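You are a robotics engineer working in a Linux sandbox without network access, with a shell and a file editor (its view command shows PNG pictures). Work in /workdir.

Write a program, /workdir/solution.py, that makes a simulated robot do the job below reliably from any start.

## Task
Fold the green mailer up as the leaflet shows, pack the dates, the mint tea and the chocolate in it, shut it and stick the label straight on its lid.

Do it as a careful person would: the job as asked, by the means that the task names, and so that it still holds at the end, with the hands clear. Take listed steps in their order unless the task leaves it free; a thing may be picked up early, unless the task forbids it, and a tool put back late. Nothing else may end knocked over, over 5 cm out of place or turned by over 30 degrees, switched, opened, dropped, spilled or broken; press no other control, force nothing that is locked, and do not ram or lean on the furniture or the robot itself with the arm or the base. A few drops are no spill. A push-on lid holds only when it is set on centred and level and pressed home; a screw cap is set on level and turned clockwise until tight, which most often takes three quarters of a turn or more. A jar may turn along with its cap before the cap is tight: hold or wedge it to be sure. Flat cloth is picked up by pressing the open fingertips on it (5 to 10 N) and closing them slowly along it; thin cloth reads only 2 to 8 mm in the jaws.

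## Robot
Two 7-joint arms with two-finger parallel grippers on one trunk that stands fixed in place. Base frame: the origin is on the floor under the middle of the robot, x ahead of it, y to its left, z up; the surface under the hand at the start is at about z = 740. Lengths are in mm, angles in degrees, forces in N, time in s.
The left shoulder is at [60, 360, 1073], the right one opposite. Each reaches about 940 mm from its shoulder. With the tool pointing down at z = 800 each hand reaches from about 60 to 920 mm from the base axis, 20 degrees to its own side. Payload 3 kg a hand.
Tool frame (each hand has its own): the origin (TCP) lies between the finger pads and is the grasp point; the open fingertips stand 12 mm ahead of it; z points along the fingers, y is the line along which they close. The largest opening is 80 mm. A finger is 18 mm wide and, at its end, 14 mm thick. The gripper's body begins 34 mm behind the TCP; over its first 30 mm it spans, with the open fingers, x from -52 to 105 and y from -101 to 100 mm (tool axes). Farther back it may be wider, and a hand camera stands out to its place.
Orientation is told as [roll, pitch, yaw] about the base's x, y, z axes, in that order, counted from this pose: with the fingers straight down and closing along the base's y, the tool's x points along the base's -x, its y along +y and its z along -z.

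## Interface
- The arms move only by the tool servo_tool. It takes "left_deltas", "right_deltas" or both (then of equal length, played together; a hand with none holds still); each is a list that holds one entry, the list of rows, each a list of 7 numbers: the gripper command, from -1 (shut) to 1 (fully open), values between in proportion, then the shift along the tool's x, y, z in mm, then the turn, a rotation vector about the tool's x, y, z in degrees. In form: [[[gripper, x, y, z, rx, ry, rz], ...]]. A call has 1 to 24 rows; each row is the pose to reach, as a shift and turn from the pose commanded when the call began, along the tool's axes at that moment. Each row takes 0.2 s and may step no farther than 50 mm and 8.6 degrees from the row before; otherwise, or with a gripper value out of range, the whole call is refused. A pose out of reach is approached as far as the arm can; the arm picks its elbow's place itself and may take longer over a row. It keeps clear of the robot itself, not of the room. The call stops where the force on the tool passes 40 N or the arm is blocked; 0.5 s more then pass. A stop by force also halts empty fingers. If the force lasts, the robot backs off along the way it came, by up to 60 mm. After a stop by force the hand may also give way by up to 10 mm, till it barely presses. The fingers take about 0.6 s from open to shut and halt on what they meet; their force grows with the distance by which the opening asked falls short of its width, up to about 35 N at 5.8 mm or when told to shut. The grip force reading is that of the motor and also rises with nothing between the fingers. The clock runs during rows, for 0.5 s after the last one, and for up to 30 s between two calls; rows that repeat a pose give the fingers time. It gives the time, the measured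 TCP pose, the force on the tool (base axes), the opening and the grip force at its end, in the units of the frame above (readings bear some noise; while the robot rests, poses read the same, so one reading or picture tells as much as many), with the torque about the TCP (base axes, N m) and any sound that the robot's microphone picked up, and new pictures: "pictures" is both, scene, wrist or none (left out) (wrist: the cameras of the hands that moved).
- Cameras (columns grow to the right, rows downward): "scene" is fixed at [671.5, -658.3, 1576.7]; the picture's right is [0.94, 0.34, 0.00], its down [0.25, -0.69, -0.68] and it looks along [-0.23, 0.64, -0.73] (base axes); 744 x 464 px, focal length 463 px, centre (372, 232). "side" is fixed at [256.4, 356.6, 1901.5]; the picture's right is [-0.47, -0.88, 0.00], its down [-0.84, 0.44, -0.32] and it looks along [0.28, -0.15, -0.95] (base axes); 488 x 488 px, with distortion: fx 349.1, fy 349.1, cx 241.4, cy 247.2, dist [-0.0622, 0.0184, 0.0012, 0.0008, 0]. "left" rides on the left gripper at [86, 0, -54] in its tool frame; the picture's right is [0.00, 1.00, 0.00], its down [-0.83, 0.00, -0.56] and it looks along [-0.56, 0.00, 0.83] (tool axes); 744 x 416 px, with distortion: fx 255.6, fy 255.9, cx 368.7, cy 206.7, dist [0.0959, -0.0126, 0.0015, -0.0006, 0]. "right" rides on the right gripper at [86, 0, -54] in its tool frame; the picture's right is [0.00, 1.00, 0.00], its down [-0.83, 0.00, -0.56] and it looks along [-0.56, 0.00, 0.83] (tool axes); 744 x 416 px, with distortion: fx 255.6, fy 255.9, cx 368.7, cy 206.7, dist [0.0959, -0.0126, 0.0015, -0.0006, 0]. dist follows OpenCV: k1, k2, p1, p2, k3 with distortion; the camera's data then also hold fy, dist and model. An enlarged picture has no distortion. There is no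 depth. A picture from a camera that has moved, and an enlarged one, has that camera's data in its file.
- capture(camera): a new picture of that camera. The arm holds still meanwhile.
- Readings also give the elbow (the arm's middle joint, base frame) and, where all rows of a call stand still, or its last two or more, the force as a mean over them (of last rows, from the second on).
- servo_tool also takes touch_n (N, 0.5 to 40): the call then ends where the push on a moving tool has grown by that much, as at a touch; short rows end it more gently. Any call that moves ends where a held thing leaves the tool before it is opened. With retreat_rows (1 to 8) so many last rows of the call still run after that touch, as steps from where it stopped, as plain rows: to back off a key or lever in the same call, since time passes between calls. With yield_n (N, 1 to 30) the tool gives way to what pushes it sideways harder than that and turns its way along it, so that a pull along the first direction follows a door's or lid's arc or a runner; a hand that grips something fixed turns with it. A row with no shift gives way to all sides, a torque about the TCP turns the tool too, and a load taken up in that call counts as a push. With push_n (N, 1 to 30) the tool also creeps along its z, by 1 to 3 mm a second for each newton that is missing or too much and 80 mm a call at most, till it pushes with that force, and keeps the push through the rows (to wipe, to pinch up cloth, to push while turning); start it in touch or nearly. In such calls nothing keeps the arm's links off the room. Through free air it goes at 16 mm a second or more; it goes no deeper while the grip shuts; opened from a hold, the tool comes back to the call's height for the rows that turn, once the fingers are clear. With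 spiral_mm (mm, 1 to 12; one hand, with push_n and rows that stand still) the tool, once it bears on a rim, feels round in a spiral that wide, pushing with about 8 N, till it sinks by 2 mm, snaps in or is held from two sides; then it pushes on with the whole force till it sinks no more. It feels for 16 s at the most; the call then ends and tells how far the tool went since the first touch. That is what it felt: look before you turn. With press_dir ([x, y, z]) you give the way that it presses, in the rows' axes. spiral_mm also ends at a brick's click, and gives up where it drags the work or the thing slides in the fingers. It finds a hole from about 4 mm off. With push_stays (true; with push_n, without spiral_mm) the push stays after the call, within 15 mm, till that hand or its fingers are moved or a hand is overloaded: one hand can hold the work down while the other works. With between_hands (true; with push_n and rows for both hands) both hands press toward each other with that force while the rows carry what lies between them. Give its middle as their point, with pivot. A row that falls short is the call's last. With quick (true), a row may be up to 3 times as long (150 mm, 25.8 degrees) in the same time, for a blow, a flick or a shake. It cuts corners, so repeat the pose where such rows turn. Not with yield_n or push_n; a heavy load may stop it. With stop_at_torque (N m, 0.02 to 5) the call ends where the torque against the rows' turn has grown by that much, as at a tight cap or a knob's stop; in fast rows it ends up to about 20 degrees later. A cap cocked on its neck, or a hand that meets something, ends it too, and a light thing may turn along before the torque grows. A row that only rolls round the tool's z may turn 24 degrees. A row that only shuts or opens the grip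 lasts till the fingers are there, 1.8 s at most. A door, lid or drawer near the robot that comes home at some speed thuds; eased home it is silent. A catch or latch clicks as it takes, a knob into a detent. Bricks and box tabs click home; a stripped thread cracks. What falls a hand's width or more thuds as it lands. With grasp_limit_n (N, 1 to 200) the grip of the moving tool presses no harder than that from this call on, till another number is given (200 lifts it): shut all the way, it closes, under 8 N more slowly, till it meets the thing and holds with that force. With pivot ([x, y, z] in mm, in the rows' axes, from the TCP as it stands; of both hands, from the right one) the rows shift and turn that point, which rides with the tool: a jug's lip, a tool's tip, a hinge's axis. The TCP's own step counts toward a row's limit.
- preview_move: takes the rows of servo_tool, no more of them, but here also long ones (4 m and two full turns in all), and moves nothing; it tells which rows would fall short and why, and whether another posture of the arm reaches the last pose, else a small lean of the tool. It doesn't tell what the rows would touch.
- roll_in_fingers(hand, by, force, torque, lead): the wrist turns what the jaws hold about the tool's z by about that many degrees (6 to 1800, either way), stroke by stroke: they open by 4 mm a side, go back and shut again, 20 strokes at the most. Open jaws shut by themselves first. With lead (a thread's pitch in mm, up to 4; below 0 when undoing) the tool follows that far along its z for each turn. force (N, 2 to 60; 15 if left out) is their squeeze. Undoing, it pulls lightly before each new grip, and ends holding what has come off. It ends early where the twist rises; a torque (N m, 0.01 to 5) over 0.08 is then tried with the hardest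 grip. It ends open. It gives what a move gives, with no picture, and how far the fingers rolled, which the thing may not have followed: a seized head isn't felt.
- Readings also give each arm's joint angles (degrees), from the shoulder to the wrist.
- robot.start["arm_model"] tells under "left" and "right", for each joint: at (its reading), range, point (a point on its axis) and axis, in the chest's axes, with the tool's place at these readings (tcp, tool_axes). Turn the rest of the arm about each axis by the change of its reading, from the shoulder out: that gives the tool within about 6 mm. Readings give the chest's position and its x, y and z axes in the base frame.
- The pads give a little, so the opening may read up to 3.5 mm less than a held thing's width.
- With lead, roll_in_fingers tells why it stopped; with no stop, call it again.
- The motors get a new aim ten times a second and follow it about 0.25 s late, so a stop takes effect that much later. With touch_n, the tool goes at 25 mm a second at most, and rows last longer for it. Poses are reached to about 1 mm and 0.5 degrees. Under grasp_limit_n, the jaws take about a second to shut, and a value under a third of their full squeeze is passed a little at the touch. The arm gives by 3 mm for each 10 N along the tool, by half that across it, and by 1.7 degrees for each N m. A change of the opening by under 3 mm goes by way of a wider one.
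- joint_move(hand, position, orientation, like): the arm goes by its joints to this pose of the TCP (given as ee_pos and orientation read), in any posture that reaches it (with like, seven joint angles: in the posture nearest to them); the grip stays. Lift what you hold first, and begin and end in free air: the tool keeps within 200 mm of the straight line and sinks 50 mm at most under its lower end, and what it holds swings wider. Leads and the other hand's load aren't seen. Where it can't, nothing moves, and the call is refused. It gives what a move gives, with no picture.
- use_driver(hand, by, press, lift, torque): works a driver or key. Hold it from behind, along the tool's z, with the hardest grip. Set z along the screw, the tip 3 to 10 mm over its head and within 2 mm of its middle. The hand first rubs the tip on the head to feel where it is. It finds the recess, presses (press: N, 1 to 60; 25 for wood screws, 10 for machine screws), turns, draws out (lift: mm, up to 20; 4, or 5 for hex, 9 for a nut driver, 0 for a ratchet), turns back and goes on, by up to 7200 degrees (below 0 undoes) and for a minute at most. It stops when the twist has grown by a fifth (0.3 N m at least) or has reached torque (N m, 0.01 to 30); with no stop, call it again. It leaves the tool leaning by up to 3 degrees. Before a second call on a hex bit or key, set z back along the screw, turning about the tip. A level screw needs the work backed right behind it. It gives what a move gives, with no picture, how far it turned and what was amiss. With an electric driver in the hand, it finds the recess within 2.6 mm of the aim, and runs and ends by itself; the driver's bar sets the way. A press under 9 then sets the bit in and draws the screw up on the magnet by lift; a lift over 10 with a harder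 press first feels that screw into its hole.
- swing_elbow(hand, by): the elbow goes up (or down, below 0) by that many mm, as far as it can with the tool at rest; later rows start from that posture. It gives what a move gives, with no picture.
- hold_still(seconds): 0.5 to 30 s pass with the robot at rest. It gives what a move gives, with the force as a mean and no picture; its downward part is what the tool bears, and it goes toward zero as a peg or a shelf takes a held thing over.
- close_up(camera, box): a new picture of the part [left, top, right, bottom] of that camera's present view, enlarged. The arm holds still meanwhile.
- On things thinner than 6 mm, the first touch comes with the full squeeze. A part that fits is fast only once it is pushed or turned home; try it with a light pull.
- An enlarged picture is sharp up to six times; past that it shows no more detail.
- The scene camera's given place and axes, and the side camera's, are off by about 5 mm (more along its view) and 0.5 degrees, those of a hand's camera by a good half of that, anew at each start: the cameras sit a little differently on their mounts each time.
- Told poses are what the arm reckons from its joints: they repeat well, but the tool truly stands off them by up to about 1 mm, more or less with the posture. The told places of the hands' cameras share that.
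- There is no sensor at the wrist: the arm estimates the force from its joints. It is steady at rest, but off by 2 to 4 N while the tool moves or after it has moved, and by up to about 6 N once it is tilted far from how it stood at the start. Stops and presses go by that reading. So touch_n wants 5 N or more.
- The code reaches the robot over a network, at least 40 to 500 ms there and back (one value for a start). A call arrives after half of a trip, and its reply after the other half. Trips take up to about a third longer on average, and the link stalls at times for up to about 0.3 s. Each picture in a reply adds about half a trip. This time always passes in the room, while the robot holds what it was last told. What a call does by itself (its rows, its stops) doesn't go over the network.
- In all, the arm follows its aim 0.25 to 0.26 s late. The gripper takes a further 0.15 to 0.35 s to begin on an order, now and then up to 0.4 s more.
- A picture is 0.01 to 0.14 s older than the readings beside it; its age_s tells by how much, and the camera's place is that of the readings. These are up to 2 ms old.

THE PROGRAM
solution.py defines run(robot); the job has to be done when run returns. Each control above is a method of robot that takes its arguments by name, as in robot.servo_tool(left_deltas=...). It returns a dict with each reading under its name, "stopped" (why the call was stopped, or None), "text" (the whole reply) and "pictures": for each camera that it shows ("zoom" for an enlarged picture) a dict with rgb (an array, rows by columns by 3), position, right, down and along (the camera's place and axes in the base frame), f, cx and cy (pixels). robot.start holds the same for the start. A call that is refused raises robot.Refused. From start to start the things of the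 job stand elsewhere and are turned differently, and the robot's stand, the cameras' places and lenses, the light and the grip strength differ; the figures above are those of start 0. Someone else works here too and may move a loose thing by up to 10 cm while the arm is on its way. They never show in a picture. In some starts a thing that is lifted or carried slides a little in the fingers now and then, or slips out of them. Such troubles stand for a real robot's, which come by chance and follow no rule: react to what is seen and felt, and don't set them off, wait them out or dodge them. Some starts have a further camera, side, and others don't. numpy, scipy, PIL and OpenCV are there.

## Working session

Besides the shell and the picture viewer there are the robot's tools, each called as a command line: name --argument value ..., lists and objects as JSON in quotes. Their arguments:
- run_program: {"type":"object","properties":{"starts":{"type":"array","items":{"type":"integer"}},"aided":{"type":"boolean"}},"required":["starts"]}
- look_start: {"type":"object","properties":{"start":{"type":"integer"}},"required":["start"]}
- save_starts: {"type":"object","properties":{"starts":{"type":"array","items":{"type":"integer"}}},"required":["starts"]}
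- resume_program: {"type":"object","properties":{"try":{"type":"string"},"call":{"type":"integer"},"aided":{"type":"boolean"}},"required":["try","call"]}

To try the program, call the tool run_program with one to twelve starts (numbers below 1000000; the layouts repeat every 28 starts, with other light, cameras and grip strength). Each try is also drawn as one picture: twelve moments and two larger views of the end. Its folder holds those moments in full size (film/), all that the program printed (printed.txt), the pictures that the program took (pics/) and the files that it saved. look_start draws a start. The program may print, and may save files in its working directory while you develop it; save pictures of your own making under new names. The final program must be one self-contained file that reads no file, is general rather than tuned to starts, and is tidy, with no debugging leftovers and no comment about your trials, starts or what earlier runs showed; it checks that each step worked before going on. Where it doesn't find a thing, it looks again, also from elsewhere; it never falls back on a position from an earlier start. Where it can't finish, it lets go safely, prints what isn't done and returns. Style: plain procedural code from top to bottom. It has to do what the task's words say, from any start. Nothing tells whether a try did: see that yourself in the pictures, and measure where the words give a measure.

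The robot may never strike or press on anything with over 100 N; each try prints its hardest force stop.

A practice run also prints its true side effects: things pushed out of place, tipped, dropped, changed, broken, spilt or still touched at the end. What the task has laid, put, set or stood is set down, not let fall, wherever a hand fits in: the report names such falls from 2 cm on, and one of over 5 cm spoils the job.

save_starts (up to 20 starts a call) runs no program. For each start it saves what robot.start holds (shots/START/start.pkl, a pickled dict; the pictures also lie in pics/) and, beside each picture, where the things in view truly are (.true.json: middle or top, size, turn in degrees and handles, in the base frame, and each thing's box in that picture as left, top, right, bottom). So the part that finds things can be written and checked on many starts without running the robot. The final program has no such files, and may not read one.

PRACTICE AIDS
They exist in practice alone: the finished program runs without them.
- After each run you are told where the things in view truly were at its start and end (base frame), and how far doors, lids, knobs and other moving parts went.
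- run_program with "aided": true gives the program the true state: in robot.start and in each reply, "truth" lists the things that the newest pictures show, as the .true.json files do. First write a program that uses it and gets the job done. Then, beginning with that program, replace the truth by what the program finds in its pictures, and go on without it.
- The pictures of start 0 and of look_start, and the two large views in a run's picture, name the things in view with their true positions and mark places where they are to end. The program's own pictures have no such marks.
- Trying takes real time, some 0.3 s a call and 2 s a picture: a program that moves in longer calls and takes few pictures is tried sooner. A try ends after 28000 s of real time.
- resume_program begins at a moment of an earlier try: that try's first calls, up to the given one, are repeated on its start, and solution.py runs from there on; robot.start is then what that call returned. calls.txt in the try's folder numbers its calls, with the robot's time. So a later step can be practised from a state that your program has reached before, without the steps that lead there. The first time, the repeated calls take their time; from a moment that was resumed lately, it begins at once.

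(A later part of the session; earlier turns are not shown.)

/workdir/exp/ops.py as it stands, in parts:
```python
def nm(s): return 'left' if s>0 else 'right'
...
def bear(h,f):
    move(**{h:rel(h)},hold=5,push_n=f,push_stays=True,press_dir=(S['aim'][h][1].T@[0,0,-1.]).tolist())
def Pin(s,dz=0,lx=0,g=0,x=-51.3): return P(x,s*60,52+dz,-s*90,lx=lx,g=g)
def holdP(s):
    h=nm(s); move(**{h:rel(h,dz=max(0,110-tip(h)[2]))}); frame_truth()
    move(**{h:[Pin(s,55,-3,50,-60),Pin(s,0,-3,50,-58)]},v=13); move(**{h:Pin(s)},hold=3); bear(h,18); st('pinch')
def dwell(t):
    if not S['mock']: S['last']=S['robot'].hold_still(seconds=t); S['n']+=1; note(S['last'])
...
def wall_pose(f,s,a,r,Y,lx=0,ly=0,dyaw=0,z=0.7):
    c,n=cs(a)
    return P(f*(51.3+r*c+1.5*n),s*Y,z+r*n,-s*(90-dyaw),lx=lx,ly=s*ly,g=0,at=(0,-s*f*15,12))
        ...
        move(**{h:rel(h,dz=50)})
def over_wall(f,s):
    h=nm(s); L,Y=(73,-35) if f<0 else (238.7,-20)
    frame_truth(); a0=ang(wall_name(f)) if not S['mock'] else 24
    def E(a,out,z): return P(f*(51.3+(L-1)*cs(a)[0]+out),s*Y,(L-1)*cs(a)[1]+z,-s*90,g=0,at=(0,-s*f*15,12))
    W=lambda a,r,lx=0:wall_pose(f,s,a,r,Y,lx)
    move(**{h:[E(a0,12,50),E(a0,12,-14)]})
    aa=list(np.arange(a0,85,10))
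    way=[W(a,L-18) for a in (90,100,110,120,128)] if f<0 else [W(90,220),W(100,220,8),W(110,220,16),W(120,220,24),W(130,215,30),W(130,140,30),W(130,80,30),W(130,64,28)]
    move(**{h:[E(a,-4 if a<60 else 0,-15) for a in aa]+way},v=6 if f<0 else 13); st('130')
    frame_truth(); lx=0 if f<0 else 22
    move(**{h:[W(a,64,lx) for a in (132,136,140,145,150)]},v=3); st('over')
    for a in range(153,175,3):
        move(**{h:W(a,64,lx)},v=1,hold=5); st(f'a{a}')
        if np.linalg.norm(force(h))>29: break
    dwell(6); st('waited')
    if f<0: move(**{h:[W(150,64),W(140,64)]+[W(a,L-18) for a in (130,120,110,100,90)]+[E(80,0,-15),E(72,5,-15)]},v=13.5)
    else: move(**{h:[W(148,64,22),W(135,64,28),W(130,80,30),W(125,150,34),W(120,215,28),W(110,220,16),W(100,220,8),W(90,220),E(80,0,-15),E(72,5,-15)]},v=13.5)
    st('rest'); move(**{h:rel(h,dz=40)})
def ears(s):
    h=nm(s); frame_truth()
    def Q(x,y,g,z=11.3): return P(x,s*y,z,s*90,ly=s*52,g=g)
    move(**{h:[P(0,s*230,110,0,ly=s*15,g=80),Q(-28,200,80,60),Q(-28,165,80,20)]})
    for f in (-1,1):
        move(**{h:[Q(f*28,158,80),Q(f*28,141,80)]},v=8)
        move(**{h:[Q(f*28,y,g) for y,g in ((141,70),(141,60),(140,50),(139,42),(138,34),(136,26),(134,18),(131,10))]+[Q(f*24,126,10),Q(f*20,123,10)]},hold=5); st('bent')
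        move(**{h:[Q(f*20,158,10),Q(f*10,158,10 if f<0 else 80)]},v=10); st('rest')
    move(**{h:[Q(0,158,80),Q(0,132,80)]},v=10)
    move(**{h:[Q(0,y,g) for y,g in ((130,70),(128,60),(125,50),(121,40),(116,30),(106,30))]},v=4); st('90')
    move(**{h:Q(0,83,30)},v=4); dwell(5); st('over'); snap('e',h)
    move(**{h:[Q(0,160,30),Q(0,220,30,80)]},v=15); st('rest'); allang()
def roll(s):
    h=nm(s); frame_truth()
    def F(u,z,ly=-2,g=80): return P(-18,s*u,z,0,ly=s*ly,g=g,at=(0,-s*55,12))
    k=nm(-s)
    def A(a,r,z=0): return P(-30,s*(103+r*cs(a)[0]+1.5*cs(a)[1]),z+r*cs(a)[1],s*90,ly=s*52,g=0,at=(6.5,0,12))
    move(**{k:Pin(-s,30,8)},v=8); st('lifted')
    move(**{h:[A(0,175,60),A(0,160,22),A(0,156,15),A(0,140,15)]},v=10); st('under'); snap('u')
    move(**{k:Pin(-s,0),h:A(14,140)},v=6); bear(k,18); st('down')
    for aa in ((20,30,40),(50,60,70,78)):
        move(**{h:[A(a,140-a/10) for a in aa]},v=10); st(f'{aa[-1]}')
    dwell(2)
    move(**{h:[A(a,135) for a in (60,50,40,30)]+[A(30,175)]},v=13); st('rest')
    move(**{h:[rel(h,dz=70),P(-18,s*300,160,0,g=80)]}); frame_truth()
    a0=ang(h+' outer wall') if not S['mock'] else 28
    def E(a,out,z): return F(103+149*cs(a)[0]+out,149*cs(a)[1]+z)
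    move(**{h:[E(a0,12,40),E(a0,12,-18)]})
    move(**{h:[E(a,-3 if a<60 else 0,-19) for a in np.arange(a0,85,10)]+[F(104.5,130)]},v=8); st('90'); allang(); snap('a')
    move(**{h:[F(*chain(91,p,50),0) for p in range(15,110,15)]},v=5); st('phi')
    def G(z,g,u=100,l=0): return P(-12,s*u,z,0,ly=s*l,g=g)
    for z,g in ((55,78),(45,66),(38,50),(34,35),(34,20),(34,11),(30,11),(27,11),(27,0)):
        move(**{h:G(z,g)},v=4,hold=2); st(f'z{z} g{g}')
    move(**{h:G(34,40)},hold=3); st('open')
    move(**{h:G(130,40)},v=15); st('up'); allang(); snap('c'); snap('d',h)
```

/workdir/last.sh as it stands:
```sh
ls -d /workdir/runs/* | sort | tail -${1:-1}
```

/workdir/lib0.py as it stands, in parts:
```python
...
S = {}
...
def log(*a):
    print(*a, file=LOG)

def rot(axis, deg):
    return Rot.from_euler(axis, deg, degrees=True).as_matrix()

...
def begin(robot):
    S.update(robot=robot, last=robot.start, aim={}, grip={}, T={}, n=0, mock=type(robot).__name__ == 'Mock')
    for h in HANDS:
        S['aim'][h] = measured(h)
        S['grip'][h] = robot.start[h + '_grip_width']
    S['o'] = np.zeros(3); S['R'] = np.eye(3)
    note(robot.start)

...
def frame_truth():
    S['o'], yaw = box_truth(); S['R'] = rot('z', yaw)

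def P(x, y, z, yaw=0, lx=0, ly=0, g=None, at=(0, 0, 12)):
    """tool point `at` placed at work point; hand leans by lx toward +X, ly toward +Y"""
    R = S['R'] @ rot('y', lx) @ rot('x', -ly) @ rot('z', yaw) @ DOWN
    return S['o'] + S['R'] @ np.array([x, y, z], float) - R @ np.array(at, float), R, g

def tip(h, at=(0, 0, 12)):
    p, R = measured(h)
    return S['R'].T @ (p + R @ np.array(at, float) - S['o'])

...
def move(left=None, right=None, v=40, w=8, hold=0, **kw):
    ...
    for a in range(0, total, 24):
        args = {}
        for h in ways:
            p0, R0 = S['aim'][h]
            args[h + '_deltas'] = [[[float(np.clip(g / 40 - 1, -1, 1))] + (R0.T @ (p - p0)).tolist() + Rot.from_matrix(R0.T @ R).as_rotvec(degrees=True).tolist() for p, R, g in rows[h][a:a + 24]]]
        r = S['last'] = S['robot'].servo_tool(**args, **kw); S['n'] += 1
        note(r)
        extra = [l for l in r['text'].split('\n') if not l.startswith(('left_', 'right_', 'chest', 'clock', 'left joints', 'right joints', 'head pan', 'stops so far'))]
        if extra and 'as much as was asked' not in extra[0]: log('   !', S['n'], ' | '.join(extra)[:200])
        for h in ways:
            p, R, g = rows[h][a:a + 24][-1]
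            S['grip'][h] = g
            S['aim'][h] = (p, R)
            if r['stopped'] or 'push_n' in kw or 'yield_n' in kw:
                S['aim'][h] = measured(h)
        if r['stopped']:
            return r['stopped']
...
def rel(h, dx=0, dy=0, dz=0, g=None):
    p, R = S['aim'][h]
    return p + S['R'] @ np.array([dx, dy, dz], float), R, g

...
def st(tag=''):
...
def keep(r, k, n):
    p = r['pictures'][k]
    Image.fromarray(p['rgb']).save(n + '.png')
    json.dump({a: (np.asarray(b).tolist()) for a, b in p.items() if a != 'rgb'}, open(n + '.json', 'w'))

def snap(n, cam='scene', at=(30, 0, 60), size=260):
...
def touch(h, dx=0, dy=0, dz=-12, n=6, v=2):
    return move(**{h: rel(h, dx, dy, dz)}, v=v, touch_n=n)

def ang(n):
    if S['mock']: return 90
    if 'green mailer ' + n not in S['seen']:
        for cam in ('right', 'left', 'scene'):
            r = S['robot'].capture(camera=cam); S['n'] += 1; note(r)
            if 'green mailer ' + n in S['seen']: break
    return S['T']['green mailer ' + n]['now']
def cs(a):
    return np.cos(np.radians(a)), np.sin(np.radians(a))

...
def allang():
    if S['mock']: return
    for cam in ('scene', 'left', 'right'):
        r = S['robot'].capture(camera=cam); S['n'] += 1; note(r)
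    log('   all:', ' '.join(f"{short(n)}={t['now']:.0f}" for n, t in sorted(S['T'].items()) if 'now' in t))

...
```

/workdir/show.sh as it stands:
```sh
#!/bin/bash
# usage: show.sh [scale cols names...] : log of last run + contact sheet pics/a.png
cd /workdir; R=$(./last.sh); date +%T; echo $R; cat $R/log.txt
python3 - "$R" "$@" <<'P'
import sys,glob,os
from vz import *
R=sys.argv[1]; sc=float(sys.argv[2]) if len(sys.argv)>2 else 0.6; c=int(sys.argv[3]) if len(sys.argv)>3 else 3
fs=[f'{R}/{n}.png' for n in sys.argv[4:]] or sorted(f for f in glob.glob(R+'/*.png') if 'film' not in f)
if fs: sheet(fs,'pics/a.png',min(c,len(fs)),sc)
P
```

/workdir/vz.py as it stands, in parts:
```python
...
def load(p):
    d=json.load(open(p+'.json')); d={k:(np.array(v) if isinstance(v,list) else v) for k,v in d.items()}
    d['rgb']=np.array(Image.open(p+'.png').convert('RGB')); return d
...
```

```bash
cd /workdir
python3 - <<'P'
s=open('exp/ops.py').read()
a=s.index("def over_wall"); b=s.index("def ears")
s=s[:a]+'''def over_back(s,top=158):
    h=nm(s); L,Y=238.7,-20
    frame_truth(); a0=ang('back wall') if not S['mock'] else 14
    def E(a,out,z): return P(51.3+(L-1)*cs(a)[0]+out,s*Y,(L-1)*cs(a)[1]+z,-s*90,g=0,at=(0,-s*15,12))
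    W=lambda a,r,lx=0:wall_pose(1,s,a,r,Y,lx)
    move(**{h:[E(a0,12,50),E(a0,12,-14)]})
    way=[W(90,220),W(100,220,8),W(110,220,16),W(120,220,24),W(130,215,30),W(130,140,30),W(130,80,30),W(130,64,28)]
    move(**{h:[E(a,-4 if a<60 else 0,-15) for a in np.arange(a0,85,10)]+way},v=13); st('130')
    frame_truth()
    move(**{h:[W(a,64,22) for a in (132,136,140)]},v=3)
    move(**{h:[W(a,64,22) for a in (145,150,154,top)]},v=1); st('over')
    dwell(8); st('waited')
    move(**{h:[W(148,64,22),W(135,64,28),W(130,80,30),W(125,150,34),W(120,215,28),W(110,220,16),W(100,220,8),W(90,220),E(80,0,-15),E(76,5,-15)]},v=13.5)
    st('rest'); move(**{h:rel(h,dz=50)})
def over_front(s,top=148):
    h=nm(s); frame_truth(); a0=ang('front wall') if not S['mock'] else 24
    def W(a,r,out=0,z=0): return P(-(51.3+r*cs(a)[0]+1.5*cs(a)[1]+out),0,1.5+r*cs(a)[1]-1.5*cs(a)[0]+z,0,lx=-12,g=40,at=(-8.8,0,9.5))
    move(**{h:[W(a0,73,16,70),W(a0,73,10,-10)]})
    move(**{h:[W(a,73,-3,-12) for a in np.arange(a0,75,10)]+[W(a,60) for a in (80,90,100,110,120,130,138)]},v=6); st('138')
    move(**{h:[W(a,60) for a in (143,top)]},v=1); dwell(6); st('waited')
    move(**{h:[W(a,60) for a in (140,130,120,110,100,90,80,70)]},v=13.5); st('rest'); move(**{h:rel(h,dz=50)})
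'''+s[b:]
s=s.replace("move(**{h:[Q(f*28,158,80),Q(f*28,141,80)]},v=8)","move(**{h:[Q(f*42,158,80),Q(f*42,136,80),Q(f*28,139,80)]},v=8)")
s=s.replace("[Q(f*20,158,10),Q(f*10,158,10 if f<0 else 80)]","[Q(f*20,123,36),Q(f*20,123,36),Q(f*20,123,36),Q(f*22,158,36),Q(f*10,158,80)]")
open('exp/ops.py','w').write(s)
P
cat > exp/e20.py <<'E'
def run(robot):
    begin(robot); frame_truth(); s=1; h=nm(s); k=nm(-s)
    move(**{h:[P(-50,0,160,-s*90),P(250,0,170,-s*90)]})
    over_back(s)
    move(**{h:[P(0,s*30,280,-s*90),P(-100,s*30,260,0,lx=-12,g=40)]})
    over_front(s)
    ears(s)
    move(**{k:[rel(k,dz=30),rel(k,dz=100),P(-60,-s*220,130,s*90,g=50)]})
    holdP(-s)
    roll(s)
E
cat lib0.py exp/ops.py exp/e20.py > solution.py; python3 mock.py 032:33
```

```text
12 line [302, 258]  arms(21.8, 'body', 'l5b', 2) SHORT((2.1), 'left', 10) limit(0, 'left', 'j7')
13 line [302, 259]  arms(16.8, 'l7', 'l5b', 18) limit(0, 'left', 'j7')
14 line [302, 259]  arms(17.4, 'l7', 'l5b', 0)
16 line [302, 261]  arms(16.8, 'l7', 'l5b', 4)
17 line [302, 261]  arms(8.6, 'body', 'l5b', 2)
20 line [303, 267]  table(5,blk,L)
21 line [303, 268]  table(5,blk,L)
22 line [303, 269]  table(5,blk,L)
23 line [303, 267]  table(5,blk,L)
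24 line [303, 268]  table(5,blk,L)
25 line [303, 269]  table(5,blk,L)
26 line [303, 270]  table(5,blk,L)
27 line [303, 271]  table(5,blk,L)
28 line [303, 272]  table(5,blk,L)
29 line [303, 273]  table(5,blk,L)
36 line [306, 280]  table(4,blk,L)
37 line [306, 281]  table(8,blk,L)
46 line [306, 291]  arms(8.7, 'body', 'blk', 18)
47 line [306, 294]  arms(7.0, 'body', 'blk', 4)
48 line [306, 294]  arms(7.1, 'body', 'blk', 0)
49 line [306, 294]  arms(7.2, 'body', 'blk', 0)
50 line [306, 294]  arms(7.4, 'body', 'blk', 0)
51 line [306, 294]  arms(7.4, 'body', 'blk', 0)
52 line [306, 294]  arms(7.4, 'body', 'blk', 0)
53 line [306, 294]  arms(7.4, 'body', 'blk', 0)
54 line [306, 294]  arms(7.5, 'body', 'blk', 0)
55 line [306, 294]  arms(7.5, 'body', 'blk', 0)
56 line [306, 295]  arms(7.4, 'body', 'blk', 0)
57 line [306, 296]  arms(7.0, 'body', 'blk', 2)
calls 57 time 161
```

resume_program --try "032_start5" --call 33 --aided true

```text
start 5: the program ran to its end; ended at 286 s after 75 calls; force stops 0; side effects: parcel front is still touched; picture: runs/037_start5/film.png
truly, at the start (base frame, mm): green mailer middle [445.0, 16.0, 741.0], turned -88.0 degrees; dates middle [592.0, 603.0, 757.0], turned -13.0 degrees; green mailer inside top [449.0, 16.0, 743.0], turned -88.0 degrees; mint tea middle [573.0, 520.0, 757.0], turned -13.0 degrees; chocolate middle [553.0, 438.0, 757.0], turned -13.0 degrees; label middle [482.0, -319.0, 815.0], turned -104.0 degrees; green mailer back wall middle [533.0, 19.0, 741.0], turned to -0.0 degrees (shut 90.0, open 0.0); green mailer lid middle [619.0, 22.0, 741.0], turned to -0.0 degrees (shut 90.0, open 0.0); green mailer right back ear middle [535.0, -104.0, 741.0], turned to 0.0 degrees (shut 90.0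, open 0.0); green mailer right lid wing middle [622.0, -97.0, 741.0], turned to 0.0 degrees (shut 90.0, open 0.0); green mailer left back ear middle [527.0, 142.0, 741.0], turned to 0.0 degrees (shut 90.0, open 0.0); green mailer right outer wall middle [449.0, -124.0, 741.0], turned to -0.0 degrees (shut 90.0, open 0.0); green mailer left lid wing middle [614.0, 141.0, 741.0], turned to 0.0 degrees (shut 90.0, open 0.0); green mailer front wall middle [357.0, 13.0, 741.0], turned to -0.0 degrees (shut 90.0, open 0.0); green mailer left outer wall middle [440.0, 156.0, 741.0], turned to -0.0 degrees (shut 90.0, open 0.0); green mailer tuck flap middle [702.0, 25.0, 741.0], turned to -0.0 degrees (shut 90.0, open 0.0)
truly, at the end (base frame, mm): green mailer middle [451.0, 26.0, 742.0], turned -89.0 degrees; dates middle [592.0, 603.0, 757.0], turned -13.0 degrees; green mailer inside top [455.0, 26.0, 743.0], turned -89.0 degrees; mint tea middle [573.0, 520.0, 757.0], turned -13.0 degrees; chocolate middle [553.0, 438.0, 757.0], turned -13.0 degrees; label middle [482.0, -320.0, 815.0], turned -104.0 degrees; green mailer front wall middle [399.0, 24.0, 778.0], turned to 89.6 degrees (shut 90.0, open 0.0); green mailer right front ear middle [398.0, -98.0, 776.0], turned to -9.4 degrees (shut 90.0, open 0.0); green mailer left wall top middle [449.0, 126.0, 815.0], turned to 74.6 degrees (shut 90.0, open 0.0); green mailer left lid wing middle [513.0, 146.0, 863.0], turned to 3.7 degrees (shut 90.0, open 0.0); green mailer left inner wall middle [449.0, 122.0, 781.0], turned to 104.7 degrees (shut 90.0, open 0.0); green mailer left outer wall middle [449.0, 129.0, 778.0], turned to 89.8 degrees (shut 90.0, open 0.0); green mailer right outer wall middle [454.0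, -114.0, 742.0], turned to 0.1 degrees (shut 90.0, open 0.0); green mailer left front ear middle [420.0, 125.0, 777.0], turned to 89.5 degrees (shut 90.0, open 0.0); green mailer left back ear middle [482.0, 126.0, 779.0], turned to 89.5 degrees (shut 90.0, open 0.0); green mailer back wall middle [507.0, 27.0, 778.0], turned to 82.8 degrees (shut 90.0, open 0.0)
truly, parts that move: green mailer back wall turns from 90 (shut) to 0 (open) degrees: -0 at the start, -0 to 155.3 on the way, 82.8 at the end; green mailer lid turns from 90 (shut) to 0 (open) degrees: -0 at the start, -0.9 to 12.5 on the way, 0.6 at the end; green mailer right back ear turns from 90 (shut) to 0 (open) degrees: 0 at the start, -54.6 to 0 on the way, -20.5 at the end; green mailer right lid wing turns from 90 (shut) to 0 (open) degrees: 0 at the start, 0 to 0 on the way, -0 at the end; green mailer left back ear turns from 90 (shut) to 0 (open) degrees: 0 at the start, -54.6 to 138.4 on the way, 89.5 at the end; green mailer right outer wall turns from 90 (shut) to 0 (open) degrees: -0 at the start, -0.1 to 0.3 on the way, 0.1 at the end; green mailer left lid wing turns from 90 (shut) to 0 (open) degrees: 0 at the start, 0 to 4.7 on the way, 3.7 at the end; green mailer front wall turns from 90 (shut) to 0 (open) degrees: -0 at the start, -0 to 146.6 on the way, 89.6 at the end
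```

```bash
cd /workdir && ./show.sh | cut -c1-200
```

```text
13:38:11
/workdir/runs/037_start5
[5] 130 t=109 L[25.3,-19.5,43.2] F[0,1,2] g0 R[2.6,-207.9,4.0] F[-5,1,28] g72 box[-1,0,1] y-88 t0 BW=128 FW=18
[7] over t=116 L[11.1,-19.9,28.1] F[6,5,20] g0 BW=148 LBE=-26 RBE=-26
[8] waited t=125 L[8.4,-19.8,23.0] F[4,1,7] g0 BW=155 LBE=-55 RBE=-55
[10] rest t=134 L[129.1,-18.8,215.0] F[2,0,0] g0 BW=93 LLW=5 L=2 RBE=-27
[15] 138 t=151 L[-16.9,-0.1,39.6] F[-6,-1,3] g40 R[4.6,-208.6,4.1] F[-3,0,30] g72 box[3,0,1] y-88 t0 FW=137 LBE=-27 LFE=-2 RFE=-2
[17] waited t=161 L[-9.9,-0.2,32.3] F[-8,2,7] g40 box[4,0,1] y-89 t0 FW=147 LFE=-23 RFE=-23
[18] rest t=164 L[-81.3,0.3,52.3] F[0,0,1] g40 FW=87 LFE=-10 RFE=-10
[23] bent t=178 L[-19.4,125.3,11.0] F[0,7,-2] g11 box[-1,0,2] y-89 t0 FW=89 LFE=57
[24] rest t=182 L[-9.4,158.4,10.8] F[2,-1,-1] g80 FW=87 LFE=28
[26] bent t=189 L[20.9,127.3,11.1] F[0,11,2] g12 box[1,0,2] y-89 t0 BW=89 LBE=49
[27] rest t=194 L[10.4,158.8,10.9] F[3,0,0] g80 R[4.3,-208.9,4.1] F[-1,-4,28] g72 box[0,0,2] y-89 t0 LBE=20
[29] 90 t=198 L[0.1,107.2,10.5] F[2,4,1] g30 FW=85 LBE=89 LFE=89
[31] over t=206 L[0.3,84.1,10.5] F[1,4,-1] g30 LBE=138 LFE=132
[33] rest t=210 L[-0.5,220.1,79.8] F[-1,-1,-2] g30 BW=85 FW=82 LFE=77
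   all: BW=85 FW=82 LBE=138 LFE=77 LIW=0 LLW=4 LOW=-0 LWT=0 L=2 RBE=-27 RFE=-10 RIW=1 RLW=0 ROW=-0 RWT=-1 TF=1
[41] pinch t=223 R[-51.6,-61.9,41.6] F[-3,-6,19] g3 box[-1,-1,2] y-89 t0 BW=84 FW=91 LBE=81
[42] lifted t=225 L[2.5,220.8,79.3] F[1,1,0] g30 R[-51.4,-59.5,75.6] F[1,-2,0] g3 box[-8,1,19] y-89 t18 FW=80 RBE=-25
[43] under t=230 L[-29.6,247.4,10.2] F[1,1,0] g0 box[-9,0,19] y-89 t18 LOW=3 RBE=-22
[47] down t=234 L[-29.1,243.6,28.5] F[2,0,-1] g0 R[-51.6,-59.7,41.5] F[0,-4,18] g3 box[0,1,2] y-89 t0 BW=82 FW=90 LIW=5 LOW=11 LWT=6 RBE=-20
[48] 40 t=237 L[-29.7,212.4,82.6] F[0,2,-2] g0 R[-52.8,-59.5,41.3] F[-5,-5,17] g3 FW=89 LFE=79 LIW=14 LOW=26 LWT=21
[49] 78 t=240 L[-29.9,136.7,124.6] F[1,1,-1] g0 R[-51.3,-59.3,41.5] F[-3,-4,19] g3 FW=90 LBE=85 LFE=88 LIW=7 LOW=70 LWT=14
[51] rest t=246 L[-29.7,259.5,83.0] F[1,-1,1] g0 LIW=1 LOW=33 LWT=7 L=1
[54] 90 t=258 L[-17.2,159.7,132.7] F[1,0,1] g80 R[-51.1,-61.0,41.3] F[1,-4,17] g3 box[1,0,1] y-89 t0 LBE=87 LIW=7 LOW=80 LWT=14
   all: BW=82 FW=90 LBE=87 LFE=89 LIW=7 LLW=4 LOW=81 LWT=14 L=1 RBE=-20 RFE=-10 RIW=0 RLW=-0 ROW=0 RWT=-0 TF=1
[59] phi t=265 L[-17.5,102.6,67.7] F[2,2,4] g80 LBE=89 LFE=89 LIW=18 LOW=89 LWT=87
[60] z55 g78 t=267 L[-11.4,99.7,55.9] F[0,0,1] g80 LIW=32
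[61] z45 g66 t=269 L[-11.7,99.9,45.5] F[1,0,3] g66 LIW=47 LWT=89
[62] z38 g50 t=270 L[-12.0,100.2,38.6] F[1,-1,2] g50 LIW=62
[63] z34 g35 t=272 L[-11.8,99.6,34.2] F[1,-4,3] g35 LIW=72
[64] z34 g20 t=273 L[-12.1,97.9,34.7] F[0,-5,1] g21 R[-50.7,-59.4,41.1] F[0,-2,19] g3 box[1,1,2] y-89 t0 LIW=79 LWT=87
[65] z34 g11 t=276 L[-12.0,100.1,35.7] F[-1,0,6] g13 R[-50.9,-58.9,41.0] F[2,3,17] g3 box[1,2,1] y-89 t0 LIW=102 LWT=72
[66] z30 g11 t=277 L[-11.8,100.0,35.7] F[-1,2,12] g13 LIW=104 LOW=90
[67] z27 g11 t=278 L[-10.9,100.7,31.9] F[-2,2,12] g12 LIW=106 LWT=70
[68] z27 g0 t=280 L[-11.0,101.6,31.5] F[-3,4,12] g9 R[-50.9,-59.4,40.8] F[2,-2,17] g3 LIW=108 LWT=72
[69] open t=282 L[-11.6,100.1,34.3] F[1,1,0] g40 LIW=106 LWT=74
[70] up t=284 L[-11.5,100.2,130.1] F[1,1,-2] g40
   all: BW=83 FW=89 LBE=90 LFE=90 LIW=105 LLW=4 LOW=90 LWT=74 L=1 RBE=-20 RFE=-9 RIW=0 RLW=-0 ROW=0 RWT=-0 TF=1
```

```bash
cd /workdir; python3 - <<'P'
import json,glob
rows=[json.loads(l) for l in open(glob.glob('runs/037*')[0]+'/trace.jsonl')]
base=set(rows[2])
for r in rows:
    ex={k:r[k] for k in r if k not in base and 'joints' not in k and 'still' not in k}
    if ex: print(r['n'],ex)
P
grep -i click runs/037_start5/*.txt | head; tail -12 runs/037_start5/calls.txt | cut -c1-200; ./show.sh 0.8 2 c d >/dev/null
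```

```text
0 {'left_mean force': [0.34, -1.04, -0.61], 'right_mean force': [-6.02, 3.23, 24.8]}
8 {'left_mean force': [5.44, 2.05, 11.4], 'right_mean force': [-4.46, 0.13, 28.21]}
17 {'left_mean force': [-8.05, 1.69, 8.09], 'right_mean force': [-1.95, -0.04, 27.86]}
23 {'left_mean force': [0.0, 6.44, -1.03], 'right_mean force': [-2.48, -0.3, 27.68]}
26 {'left_mean force': [-0.34, 11.55, 1.37], 'right_mean force': [-1.94, -2.32, 26.72]}
31 {'left_mean force': [0.66, 4.85, -0.46], 'right_mean force': [-1.89, -2.52, 27.2]}
38 {'left_mean force': [0.74, 1.73, -0.92], 'right_mean force': [1.48, -0.9, 1.99]}
40 {'left_mean force': [-0.49, 0.38, 1.37], 'right_mean force': [-0.34, -1.26, 1.51]}
41 {'left_mean force': [0.58, 0.65, 0.9], 'right_mean force': [-2.97, -5.4, 16.25]}
47 {'left_mean force': [1.66, 0.14, -1.34], 'right_mean force': [0.18, -4.31, 13.88]}
50 {'left_mean force': [0.45, 1.5, -0.4], 'right_mean force': [-0.72, -2.93, 17.31]}
60 {'left_mean force': [-0.56, 0.04, 1.89], 'right_mean force': [0.65, -4.65, 17.64]}
61 {'left_mean force': [1.7, -0.56, 2.76], 'right_mean force': [-0.54, -4.58, 18.17]}
62 {'left_mean force': [1.03, -1.24, 2.01], 'right_mean force': [-0.14, -6.05, 18.49]}
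63 {'left_mean force': [0.71, -3.64, 2.89], 'right_mean force': [1.02, -4.99, 18.34]}
64 {'left_mean force': [0.26, -5.25, 1.88], 'right_mean force': [0.5, -2.79, 18.47]}
65 {'left_mean force': [-0.34, -2.19, 4.19], 'right_mean force': [1.89, 1.9, 17.14]}
66 {'left_mean force': [-1.45, 1.47, 13.53], 'right_mean force': [0.33, 2.25, 17.39]}
67 {'left_mean force': [-1.5, 2.15, 11.83], 'right_mean force': [-0.07, 1.54, 16.67]}
68 {'left_mean force': [-1.88, 3.36, 12.01], 'right_mean force': [1.45, -1.0, 17.42]}
69 {'left_mean force': [1.29, 1.26, -0.05], 'right_mean force': [2.07, 0.82, 17.84]}
97 273.3 s servo_tool
98 275.5 s servo_tool
99 276.9 s servo_tool
100 278.2 s servo_tool
101 280.5 s servo_tool
102 282.1 s servo_tool
103 284.2 s servo_tool
104 284.5 s capture
105 284.9 s capture
106 285.3 s capture
107 285.7 s close_up
108 286.2 s capture
```

View /workdir/pics/a.png

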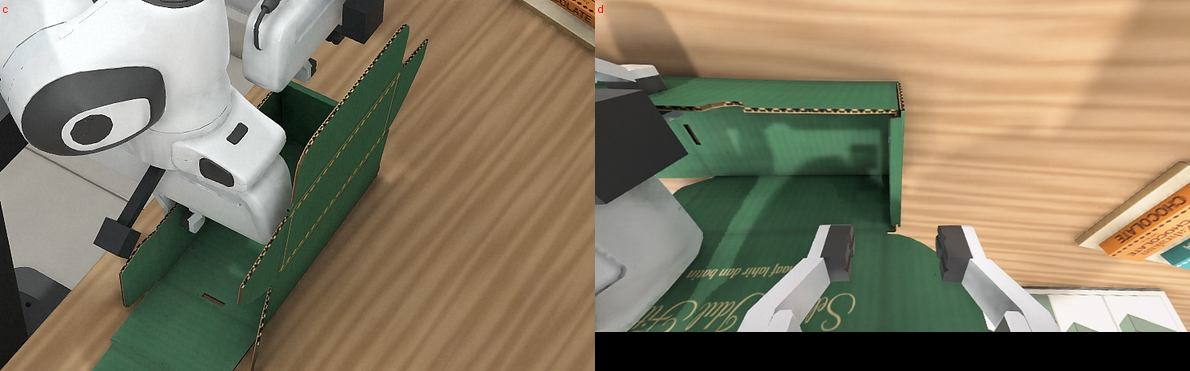

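```bash
cd /workdir && cat > exp/e21.py <<'E'
def run(robot):
    begin(robot); frame_truth(); s=1; h=nm(s); k=nm(-s)
    move(**{h:[P(-5,s*99,110,g=0),P(-5,s*99,82)]},hold=2); touch(h); st('touch')
    for f in (10,18,24,30):
        move(**{h:rel(h)},hold=12,push_n=f); st(f'f{f}')
    log(S['last']['text'][-700:])
    move(**{h:rel(h,dz=50)}); st('up'); allang()
    move(**{k:[rel(k,g=30),rel(k),rel(k),rel(k,dz=80,dx=-20),rel(k,dz=120,dx=-60,dy=-s*200)]}); allang(); st()
    frame_truth()
    move(**{h:P(-20,s*30,150,0,lx=-20,g=80)}); snap('a',h)
    c=json.load(open('a.json'))
    for nme,pt in (('b',(0,s*96,3)),('c',(45,s*99,72))):
        q=np.array([c['right'],c['down'],c['along']])@(S['o']+S['R']@np.array(pt,float)-c['position']); u,v=c['cx']+c['f']*q[0]/q[2],c['cy']+c['f']*q[1]/q[2]
        keep(robot.close_up(camera=h,box=[int(u-62),int(max(0,v-35)),int(u+62),int(min(415,v+35))]),'zoom',nme)
E
cat lib0.py exp/ops.py exp/e21.py > solution.py
```

```text
(no output)
```

resume_program --try "037_start5" --call 103 --aided true

```text
start 5: the program ran to its end; ended at 313 s after 18 calls; force stops 0; side effects: none; picture: runs/038_start5/film.png
truly, at the start (base frame, mm): green mailer middle [445.0, 16.0, 741.0], turned -88.0 degrees; dates middle [592.0, 603.0, 757.0], turned -13.0 degrees; green mailer inside top [449.0, 16.0, 743.0], turned -88.0 degrees; mint tea middle [573.0, 520.0, 757.0], turned -13.0 degrees; chocolate middle [553.0, 438.0, 757.0], turned -13.0 degrees; label middle [482.0, -319.0, 815.0], turned -104.0 degrees; green mailer back wall middle [533.0, 19.0, 741.0], turned to -0.0 degrees (shut 90.0, open 0.0); green mailer lid middle [619.0, 22.0, 741.0], turned to -0.0 degrees (shut 90.0, open 0.0); green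 mailer right back ear middle [535.0, -104.0, 741.0], turned to 0.0 degrees (shut 90.0, open 0.0); green mailer right lid wing middle [622.0, -97.0, 741.0], turned to 0.0 degrees (shut 90.0, open 0.0); green mailer left back ear middle [527.0, 142.0, 741.0], turned to 0.0 degrees (shut 90.0, open 0.0); green mailer right outer wall middle [449.0, -124.0, 741.0], turned to -0.0 degrees (shut 90.0, open 0.0); green mailer left lid wing middle [614.0, 141.0, 741.0], turned to 0.0 degrees (shut 90.0, open 0.0); green mailer front wall middle [357.0, 13.0, 741.0], turned to -0.0 degrees (shut 90.0, open 0.0); green mailer left outer wall middle [440.0, 156.0, 741.0], turned to -0.0 degrees (shut 90.0, open 0.0); green mailer tuck flap middle [702.0, 25.0, 741.0], turned to -0.0 degrees (shut 90.0, open 0.0)
truly, at the end (base frame, mm): green mailer middle [451.0, 25.0, 741.0], turned -89.0 degrees; dates middle [592.0, 603.0, 757.0], turned -13.0 degrees; green mailer inside top [455.0, 26.0, 743.0], turned -89.0 degrees; mint tea middle [573.0, 520.0, 757.0], turned -13.0 degrees; chocolate middle [553.0, 438.0, 757.0], turned -13.0 degrees; label middle [482.0, -320.0, 815.0], turned -104.0 degrees; green mailer lid middle [516.0, 27.0, 864.0], turned to 0.5 degrees (shut 90.0, open 0.0); green mailer left wall top middle [449.0, 126.0, 815.0], turned to 90.2 degrees (shut 90.0, open 0.0); green mailer tuck flap middle [524.0, 27.0, 946.0], turned to 1.0 degrees (shut 90.0, open 0.0); green mailer front wall middle [399.0, 24.0, 778.0], turned to 89.7 degrees (shut 90.0, open 0.0); green mailer left lid wing middle [512.0, 145.0, 863.0], turned to 3.7 degrees (shut 90.0, open 0.0); green mailer left inner wall middle [449.0, 122.0, 779.0], turned to 89.2 degrees (shut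 90.0, open 0.0); green mailer left front ear middle [420.0, 125.0, 777.0], turned to 89.4 degrees (shut 90.0, open 0.0); green mailer left outer wall middle [449.0, 129.0, 778.0], turned to 89.6 degrees (shut 90.0, open 0.0); green mailer back wall middle [507.0, 27.0, 778.0], turned to 83.5 degrees (shut 90.0, open 0.0); green mailer left back ear middle [482.0, 126.0, 779.0], turned to 89.4 degrees (shut 90.0, open 0.0)
truly, parts that move: green mailer back wall turns from 90 (shut) to 0 (open) degrees: -0 at the start, -0 to 155.3 on the way, 83.5 at the end; green mailer lid turns from 90 (shut) to 0 (open) degrees: -0 at the start, -0.9 to 12.5 on the way, 0.5 at the end; green mailer right back ear turns from 90 (shut) to 0 (open) degrees: 0 at the start, -54.6 to 0 on the way, -20.5 at the end; green mailer right lid wing turns from 90 (shut) to 0 (open) degrees: 0 at the start, 0 to 0 on the way, -0 at the end; green mailer left back ear turns from 90 (shut) to 0 (open) degrees: 0 at the start, -54.6 to 138.4 on the way, 89.4 at the end; green mailer right outer wall turns from 90 (shut) to 0 (open) degrees: -0 at the start, -0.1 to 0.3 on the way, 0.1 at the end; green mailer left lid wing turns from 90 (shut) to 0 (open) degrees: 0 at the start, 0 to 4.7 on the way, 3.7 at the end; green mailer front wall turns from 90 (shut) to 0 (open) degrees: -0 at the start, -0 to 146.6 on the way, 89.7 at the end
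```

```bash
cd /workdir && ./show.sh 0.7 3 | cut -c1-200
```

```text
13:44:31
/workdir/runs/038_start5
   ! 2 heard: click | stopped in row 5 (left hand): the force on the tool changed by as much as was asked; the commanded pose now lies on the row's line, as far along as the tool got
[2] touch t=288 L[-5.6,98.8,77.0] F[1,0,-1] g0 R[-51.9,-61.4,40.7] F[0,-3,19] g3 box[0,-1,2] y-89 t0 BW=83 FW=90 LBE=89 LFE=90 LIW=95 LLW=4 LOW=90 LWT=85 RFE=-9
[3] f10 t=292 L[-5.0,98.4,76.5] F[-2,0,10] g0 LIW=93 LWT=87
[4] f18 t=295 L[-4.9,98.2,76.2] F[-5,0,16] g0 LIW=91 LWT=89
[5] f24 t=298 L[-4.9,97.7,75.7] F[-6,0,26] g0 LBE=90
[6] f30 t=302 L[-4.7,97.4,75.6] F[-8,0,30] g0 LIW=89 LWT=90
eft_grasp_force: 27.2
left_joint angles: [-1.5, 14.9, 29.7, 145.8, -19.8, 22.3, 46.9]
left_elbow: [212.1, 323.1, 1359.7]
right_ee_pos: [400.1, -36.3, 792.5]
right_orientation: [-0.4, 0.2, 91.1]
right_contact_force: [1.7, -2.5, 18.8]
right_mean force: [1.62, -2.31, 18.84]
right_still pressing with: 18
right_ft_torque: [0.43, 0.1, 0.2]
right_grip_width: 2.6
right_grasp_force: 36.2
right_joint angles: [23.9, 21.6, 16.4, 141.5, -20.2, 18.7, -32.6]
right_elbow: [224.0, -262.0, 1338.0]
left joints allow a turn about the tool's z of: [290.0, -110.0]
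chest position: [-0.7, -0.1, 1073.1]
chest axes: [[1.0, 0.0, 0.0009], [0.0, 1.0, 0.0001], [-0.0009, -0.0001, 1.0]]
stops so far: 1, the hardest at 40 N
[7] up t=303 L[-5.5,99.2,114.6] F[1,1,-1] g0 R[-51.9,-61.4,40.5] F[3,1,17] g3 LBE=89
   all: BW=84 FW=90 LBE=89 LFE=90 LIW=89 LLW=4 LOW=90 LWT=90 L=0 RFE=-9 ROW=0
   all: BW=84 FW=90 LBE=89 LFE=89 LIW=89 LLW=4 LOW=90 LWT=90 L=0 RFE=-9 ROW=0 TF=1
[14]  t=309 R[-112.9,-264.2,153.4] F[0,-1,0] g30
```

View /workdir/pics/a.png

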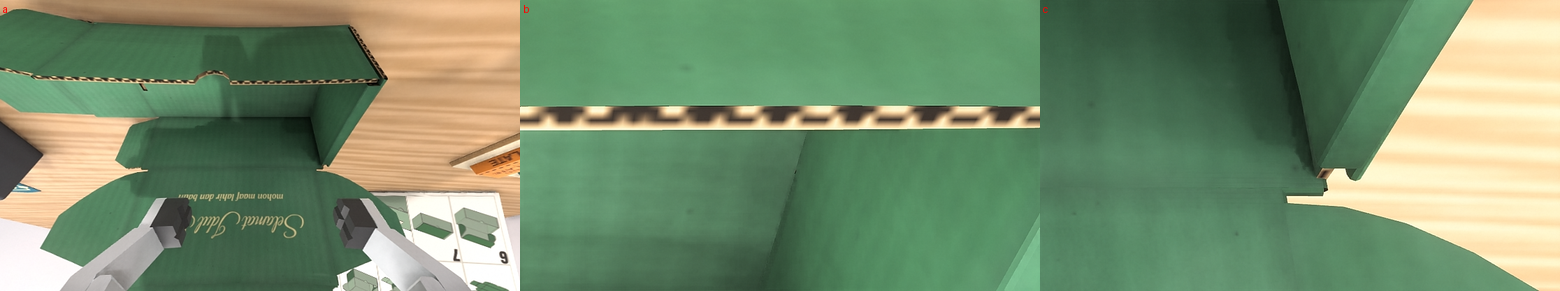

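```bash
cd /workdir; cat > ser.py <<'P'
import json,glob,sys
rows=[json.loads(l) for l in open(glob.glob(f'runs/{sys.argv[1]}*')[0]+'/trace.jsonl')]
for name in sys.argv[2:]:
    o=[];last=None
    for r in rows:
        t=r.get('truth') or []; t=t['things'] if isinstance(t,dict) else t
        for x in t:
            if x['name']=='green mailer '+name and (last is None or abs(x['now']-last)>0.25): o.append(f"{r['n']}/{r['clock']:.0f}s:{x['now']}"); last=x['now']
    print(name,' '.join(o))
P
python3 ser.py 037 "back wall" "right back ear" "right front ear"; python3 - <<'P'
import json,glob
rows=[json.loads(l) for l in open(glob.glob('/workdir/runs/038*')[0]+'/trace.jsonl')]
print([(k,v) for k,v in rows[2].items() if 'heard' in k or 'sound' in k])
P
```

```text
back wall 4/107s:126.8 5/109s:128.5 6/111s:137.0 7/116s:148.4 8/125s:155.3 11/135s:93.2 15/151s:92.9 30/200s:88.8 39/219s:85.4 40/221s:84.0 42/225s:83.6 46/232s:82.4 49/240s:82.0 60/267s:82.3 62/270s:82.6
right back ear 0/89s:0.0 6/111s:-2.0 7/116s:-26.2 8/125s:-54.6 9/132s:-27.0 42/225s:-25.1 43/230s:-21.5 46/232s:-20.5
right front ear 0/89s:0.1 15/151s:-2.0 16/154s:-16.1 17/161s:-23.3 18/164s:-9.6
[('heard', 'click')]
```

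```bash
cd /workdir && python3 - <<'P'
s=open('exp/ops.py').read()
a=s.index("    for z,g in ((55,78)")
s=s[:a]+'''    move(**{h:[G(z,g) for z,g in ((55,78),(45,66),(38,50),(36,35),(36,20),(36,0))]},v=3,hold=4); st('shut')
    move(**{h:G(31,0)},v=2); st('z31')
    move(**{h:rel(h)},hold=10,push_n=22,grasp_limit_n=7); st('press')
    move(**{h:rel(h,g=40)},hold=3,grasp_limit_n=200); st('open')
    move(**{h:G(130,40)},v=15); st('up'); allang(); snap('c')
def carry(s,x,y,yaw):
    h=nm(s); z=tip(h)[2]-52
    move(**{h:Pin(s,z+25,5)},v=8); S['o']=np.array([x,y,740.]); S['R']=rot('z',yaw)
    move(**{h:[Pin(s,z+25,5),Pin(s,z+3)]},v=13,w=4); bear(h,18); st('carried')
'''
open('exp/ops.py','w').write(s)
s=open('lib0.py').read()
s=s.replace("if extra and 'as much as was asked' not in extra[0]:","if extra and ('as much as was asked' not in extra[0] or len(extra)>1):").replace("' | '.join(extra)[:200]","' | '.join(extra)[:110]")
open('lib0.py','w').write(s)
P
cat > exp/e22.py <<'E'
def run(robot):
    begin(robot); frame_truth(); s=-1; h=nm(s); k=nm(-s)
    move(**{k:P(-60,-s*120,140,s*90,g=50)})
    holdP(-s); carry(-s,470,200,0)
    ears(s); roll(s)
E
cat lib0.py exp/ops.py exp/e22.py > solution.py; python3 mock.py 038:14 | grep -v "blk,"
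```

```text
9 line [306, 265]  limit(4, 'right', 'j4')
32 line [306, 291]  arms(8.7, 'blk', 'body', 18)
33 line [306, 293]  arms(7.0, 'blk', 'body', 4)
34 line [306, 294]  arms(7.4, 'blk', 'body', 0)
35 line [306, 295]  arms(7.4, 'blk', 'body', 0)
36 line [306, 296]  arms(7.4, 'blk', 'body', 0)
37 line [306, 297]  arms(7.0, 'blk', 'body', 2)
calls 37 time 107
```

resume_program --try "038_start5" --call 117 --aided true

```text
start 5: the program ran to its end; ended at 430 s after 52 calls; force stops 1, the hardest at 40 N; side effects: parcel front is still touched; picture: runs/039_start5/film.png
truly, at the start (base frame, mm): green mailer middle [445.0, 16.0, 741.0], turned -88.0 degrees; dates middle [592.0, 603.0, 757.0], turned -13.0 degrees; green mailer inside top [449.0, 16.0, 743.0], turned -88.0 degrees; mint tea middle [573.0, 520.0, 757.0], turned -13.0 degrees; chocolate middle [553.0, 438.0, 757.0], turned -13.0 degrees; label middle [482.0, -319.0, 815.0], turned -104.0 degrees; green mailer back wall middle [533.0, 19.0, 741.0], turned to -0.0 degrees (shut 90.0, open 0.0); green mailer lid middle [619.0, 22.0, 741.0], turned to -0.0 degrees (shut 90.0, open 0.0); green mailer right back ear middle [535.0, -104.0, 741.0], turned to 0.0 degrees (shut 90.0, open 0.0); green mailer right lid wing middle [622.0, -97.0, 741.0], turned to 0.0 degrees (shut 90.0, open 0.0); green mailer left back ear middle [527.0, 142.0, 741.0], turned to 0.0 degrees (shut 90.0, open 0.0); green mailer right outer wall middle [449.0, -124.0, 741.0], turned to -0.0 degrees (shut 90.0, open 0.0); green mailer left lid wing middle [614.0, 141.0, 741.0], turned to 0.0 degrees (shut 90.0, open 0.0); green mailer front wall middle [357.0, 13.0, 741.0], turned to -0.0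 degrees (shut 90.0, open 0.0); green mailer left outer wall middle [440.0, 156.0, 741.0], turned to -0.0 degrees (shut 90.0, open 0.0); green mailer tuck flap middle [702.0, 25.0, 741.0], turned to -0.0 degrees (shut 90.0, open 0.0)
truly, at the end (base frame, mm): green mailer middle [474.0, 199.0, 742.0], turned -90.0 degrees; dates middle [592.0, 603.0, 757.0], turned -13.0 degrees; green mailer inside top [478.0, 199.0, 743.0], turned -90.0 degrees; mint tea middle [573.0, 520.0, 757.0], turned -13.0 degrees; chocolate middle [553.0, 438.0, 757.0], turned -13.0 degrees; label middle [482.0, -320.0, 815.0], turned -104.0 degrees; green mailer left front ear middle [445.0, 299.0, 777.0], turned to 89.4 degrees (shut 90.0, open 0.0); green mailer right wall top middle [474.0, 99.0, 815.0], turned to 89.5 degrees (shut 90.0, open 0.0); green mailer front wall middle [422.0, 199.0, 778.0], turned to 89.2 degrees (shut 90.0, open 0.0); green mailer left wall top middle [475.0, 299.0, 815.0], turned to 89.2 degrees (shut 90.0, open 0.0); green mailer left inner wall middle [475.0, 296.0, 779.0], turned to 90.2 degrees (shut 90.0, open 0.0); green mailer left outer wall middle [475.0, 303.0, 778.0], turned to 89.6 degrees (shut 90.0, open 0.0); green mailer right lid wing middle [537.0, 80.0, 863.0], turned to -0.0 degrees (shut 90.0, open 0.0); green mailer right inner wall middle [474.0, 103.0, 779.0], turned to 89.9 degrees (shut 90.0, open 0.0); green mailer right outer wall middle [474.0, 96.0, 778.0], turned to 89.6 degrees (shut 90.0, open 0.0); green mailer right front ear middle [445.0, 99.0, 777.0], turned to 89.4 degrees (shut 90.0, open 0.0)
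truly, parts that move: green mailer back wall turns from 90 (shut) to 0 (open) degrees: -0 at the start, -0 to 85.2 on the way, 84.4 at the end; green mailer lid turns from 90 (shut) to 0 (open) degrees: -0 at the start, -0 to 0.5 on the way, 0.4 at the end; green mailer right back ear turns from 90 (shut) to 0 (open) degrees: 0 at the start, -20.6 to 131.7 on the way, 89.4 at the end; green mailer right lid wing turns from 90 (shut) to 0 (open) degrees: 0 at the start, 0 to 0 on the way, -0 at the end; green mailer left back ear turns from 90 (shut) to 0 (open) degrees: 0 at the start, 0 to 90.8 on the way, 89.4 at the end; green mailer right outer wall turns from 90 (shut) to 0 (open) degrees: -0 at the start, -0 to 90.3 on the way, 89.6 at the end; green mailer left lid wing turns from 90 (shut) to 0 (open) degrees: 0 at the start, 0 to 3.7 on the way, 3.7 at the end; green mailer front wall turns from 90 (shut) to 0 (open) degrees: -0 at the start, -0 to 91 on the way, 89.2 at the end
```

```bash
cd /workdir && ./show.sh 0.6 2 | cut -c1-200
```

```text
13:51:22
/workdir/runs/039_start5
[5] pinch t=321 L[-50.1,60.7,51.5] F[-1,5,19] g3 R[-113.1,-263.1,153.5] F[-1,-2,-1] g30 box[1,0,2] y-89 t0 BW=84 FW=91 LFE=90 LIW=89 LLW=4 LOW=90 LWT=90 RFE=-9
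   ! 7 stopped in row 16 (left hand): the force on the tool passed its limit at 40 N (the readings are from after the
[8] carried t=328 L[-50.2,59.2,51.3] F[-4,2,18] g3 R[-127.5,-440.1,153.4] F[2,-5,0] g30 box[1,-1,1] y-90 t0
[12] bent t=342 L[-50.5,62.0,51.3] F[1,6,18] g3 R[-19.4,-126.8,12.2] F[-1,-15,1] g12 box[2,3,2] y-89 t1 RBE=-21 RFE=44
[13] rest t=346 L[-50.5,61.6,51.3] F[1,2,17] g3 R[-10.3,-157.9,11.7] F[0,-4,-2] g80 box[1,2,2] y-90 t0 RFE=21
[15] bent t=353 R[19.4,-124.3,11.7] F[0,-8,0] g10 box[1,1,2] y-90 t0 BW=85 RBE=58
[16] rest t=356 R[9.9,-157.6,11.8] F[1,-5,-1] g80 RBE=28
[18] 90 t=360 R[-0.2,-107.0,11.8] F[1,-10,2] g30 RBE=88 RFE=88
[20] over t=368 R[0.1,-83.4,12.4] F[2,-8,0] g29 RBE=132 RFE=138
[22] rest t=372 R[-0.1,-220.1,81.2] F[1,-4,0] g30
   all: BW=85 FW=90 LFE=90 LIW=90 LLW=4 LOW=90 LWT=90 L=0 RBE=77 RFE=138 RIW=0 RLW=-0 ROW=0 RWT=-0 TF=1
[26] lifted t=375 L[-52.1,60.4,76.5] F[1,0,-2] g3 box[-8,0,21] y-90 t7 RBE=77 RFE=80
[27] under t=379 R[-30.1,-247.1,10.7] F[-1,-7,1] g0 box[-7,0,21] y-90 t7 ROW=2
[31] down t=384 L[-51.1,60.3,51.4] F[-3,2,19] g3 R[-30.7,-243.0,28.9] F[2,-6,1] g0 box[0,1,2] y-90 t0 RIW=6 ROW=11 RWT=6
[32] 40 t=386 L[-51.7,60.2,51.5] F[-3,1,15] g3 R[-30.4,-211.5,83.2] F[0,-7,1] g0 box[1,1,1] y-90 t0 RFE=84 RIW=9 ROW=32 RWT=10
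[33] 78 t=389 R[-30.5,-136.0,125.1] F[0,-7,0] g0 box[1,0,2] y-90 t0 RBE=86 RFE=88 RIW=7 ROW=72 RWT=8
[35] rest t=395 L[-51.2,60.1,51.4] F[0,1,16] g3 R[-30.3,-260.0,82.4] F[2,-4,-2] g0 RIW=1 ROW=36 RWT=1
[38] 90 t=407 L[-52.0,60.4,51.5] F[-1,3,20] g3 R[-18.4,-159.5,132.8] F[2,-5,1] g80 box[0,1,2] y-90 t0 BW=84 RIW=6 ROW=84 RWT=7
   all: BW=84 FW=90 LBE=89 LFE=90 LIW=90 LLW=4 LOW=90 LWT=89 L=0 RBE=86 RFE=89 RIW=6 RLW=-0 ROW=85 RWT=6 TF=1
[43] phi t=414 R[-17.9,-102.3,68.1] F[2,-2,3] g80 RBE=89 RFE=89 RIW=11 ROW=88 RWT=94
[44] shut t=418 L[-51.5,58.9,51.6] F[-1,-2,18] g3 R[-11.8,-100.7,39.0] F[-3,-4,7] g9 box[1,-1,1] y-90 t0 FW=89 LWT=89 RIW=107 ROW=90 RWT=73
[45] z31 t=420 R[-11.7,-100.4,39.0] F[-4,-7,18] g9
   ! 46 heard: click
[46] press t=423 L[-51.3,59.1,51.5] F[1,2,18] g3 R[-10.8,-100.4,30.1] F[-1,-10,24] g10 box[2,-1,1] y-90 t0 RIW=91 RWT=90
[47] open t=425 R[-10.5,-100.3,30.4] F[-1,-5,0] g40 box[1,-1,2] y-90 t0
[48] up t=428 R[-12.6,-100.1,120.5] F[0,-5,0] g40
   all: BW=85 FW=89 LBE=89 LFE=89 LIW=90 LLW=4 LOW=90 LWT=89 L=0 RBE=89 RFE=89 RIW=90 RLW=-0 ROW=90 RWT=90 TF=1
```

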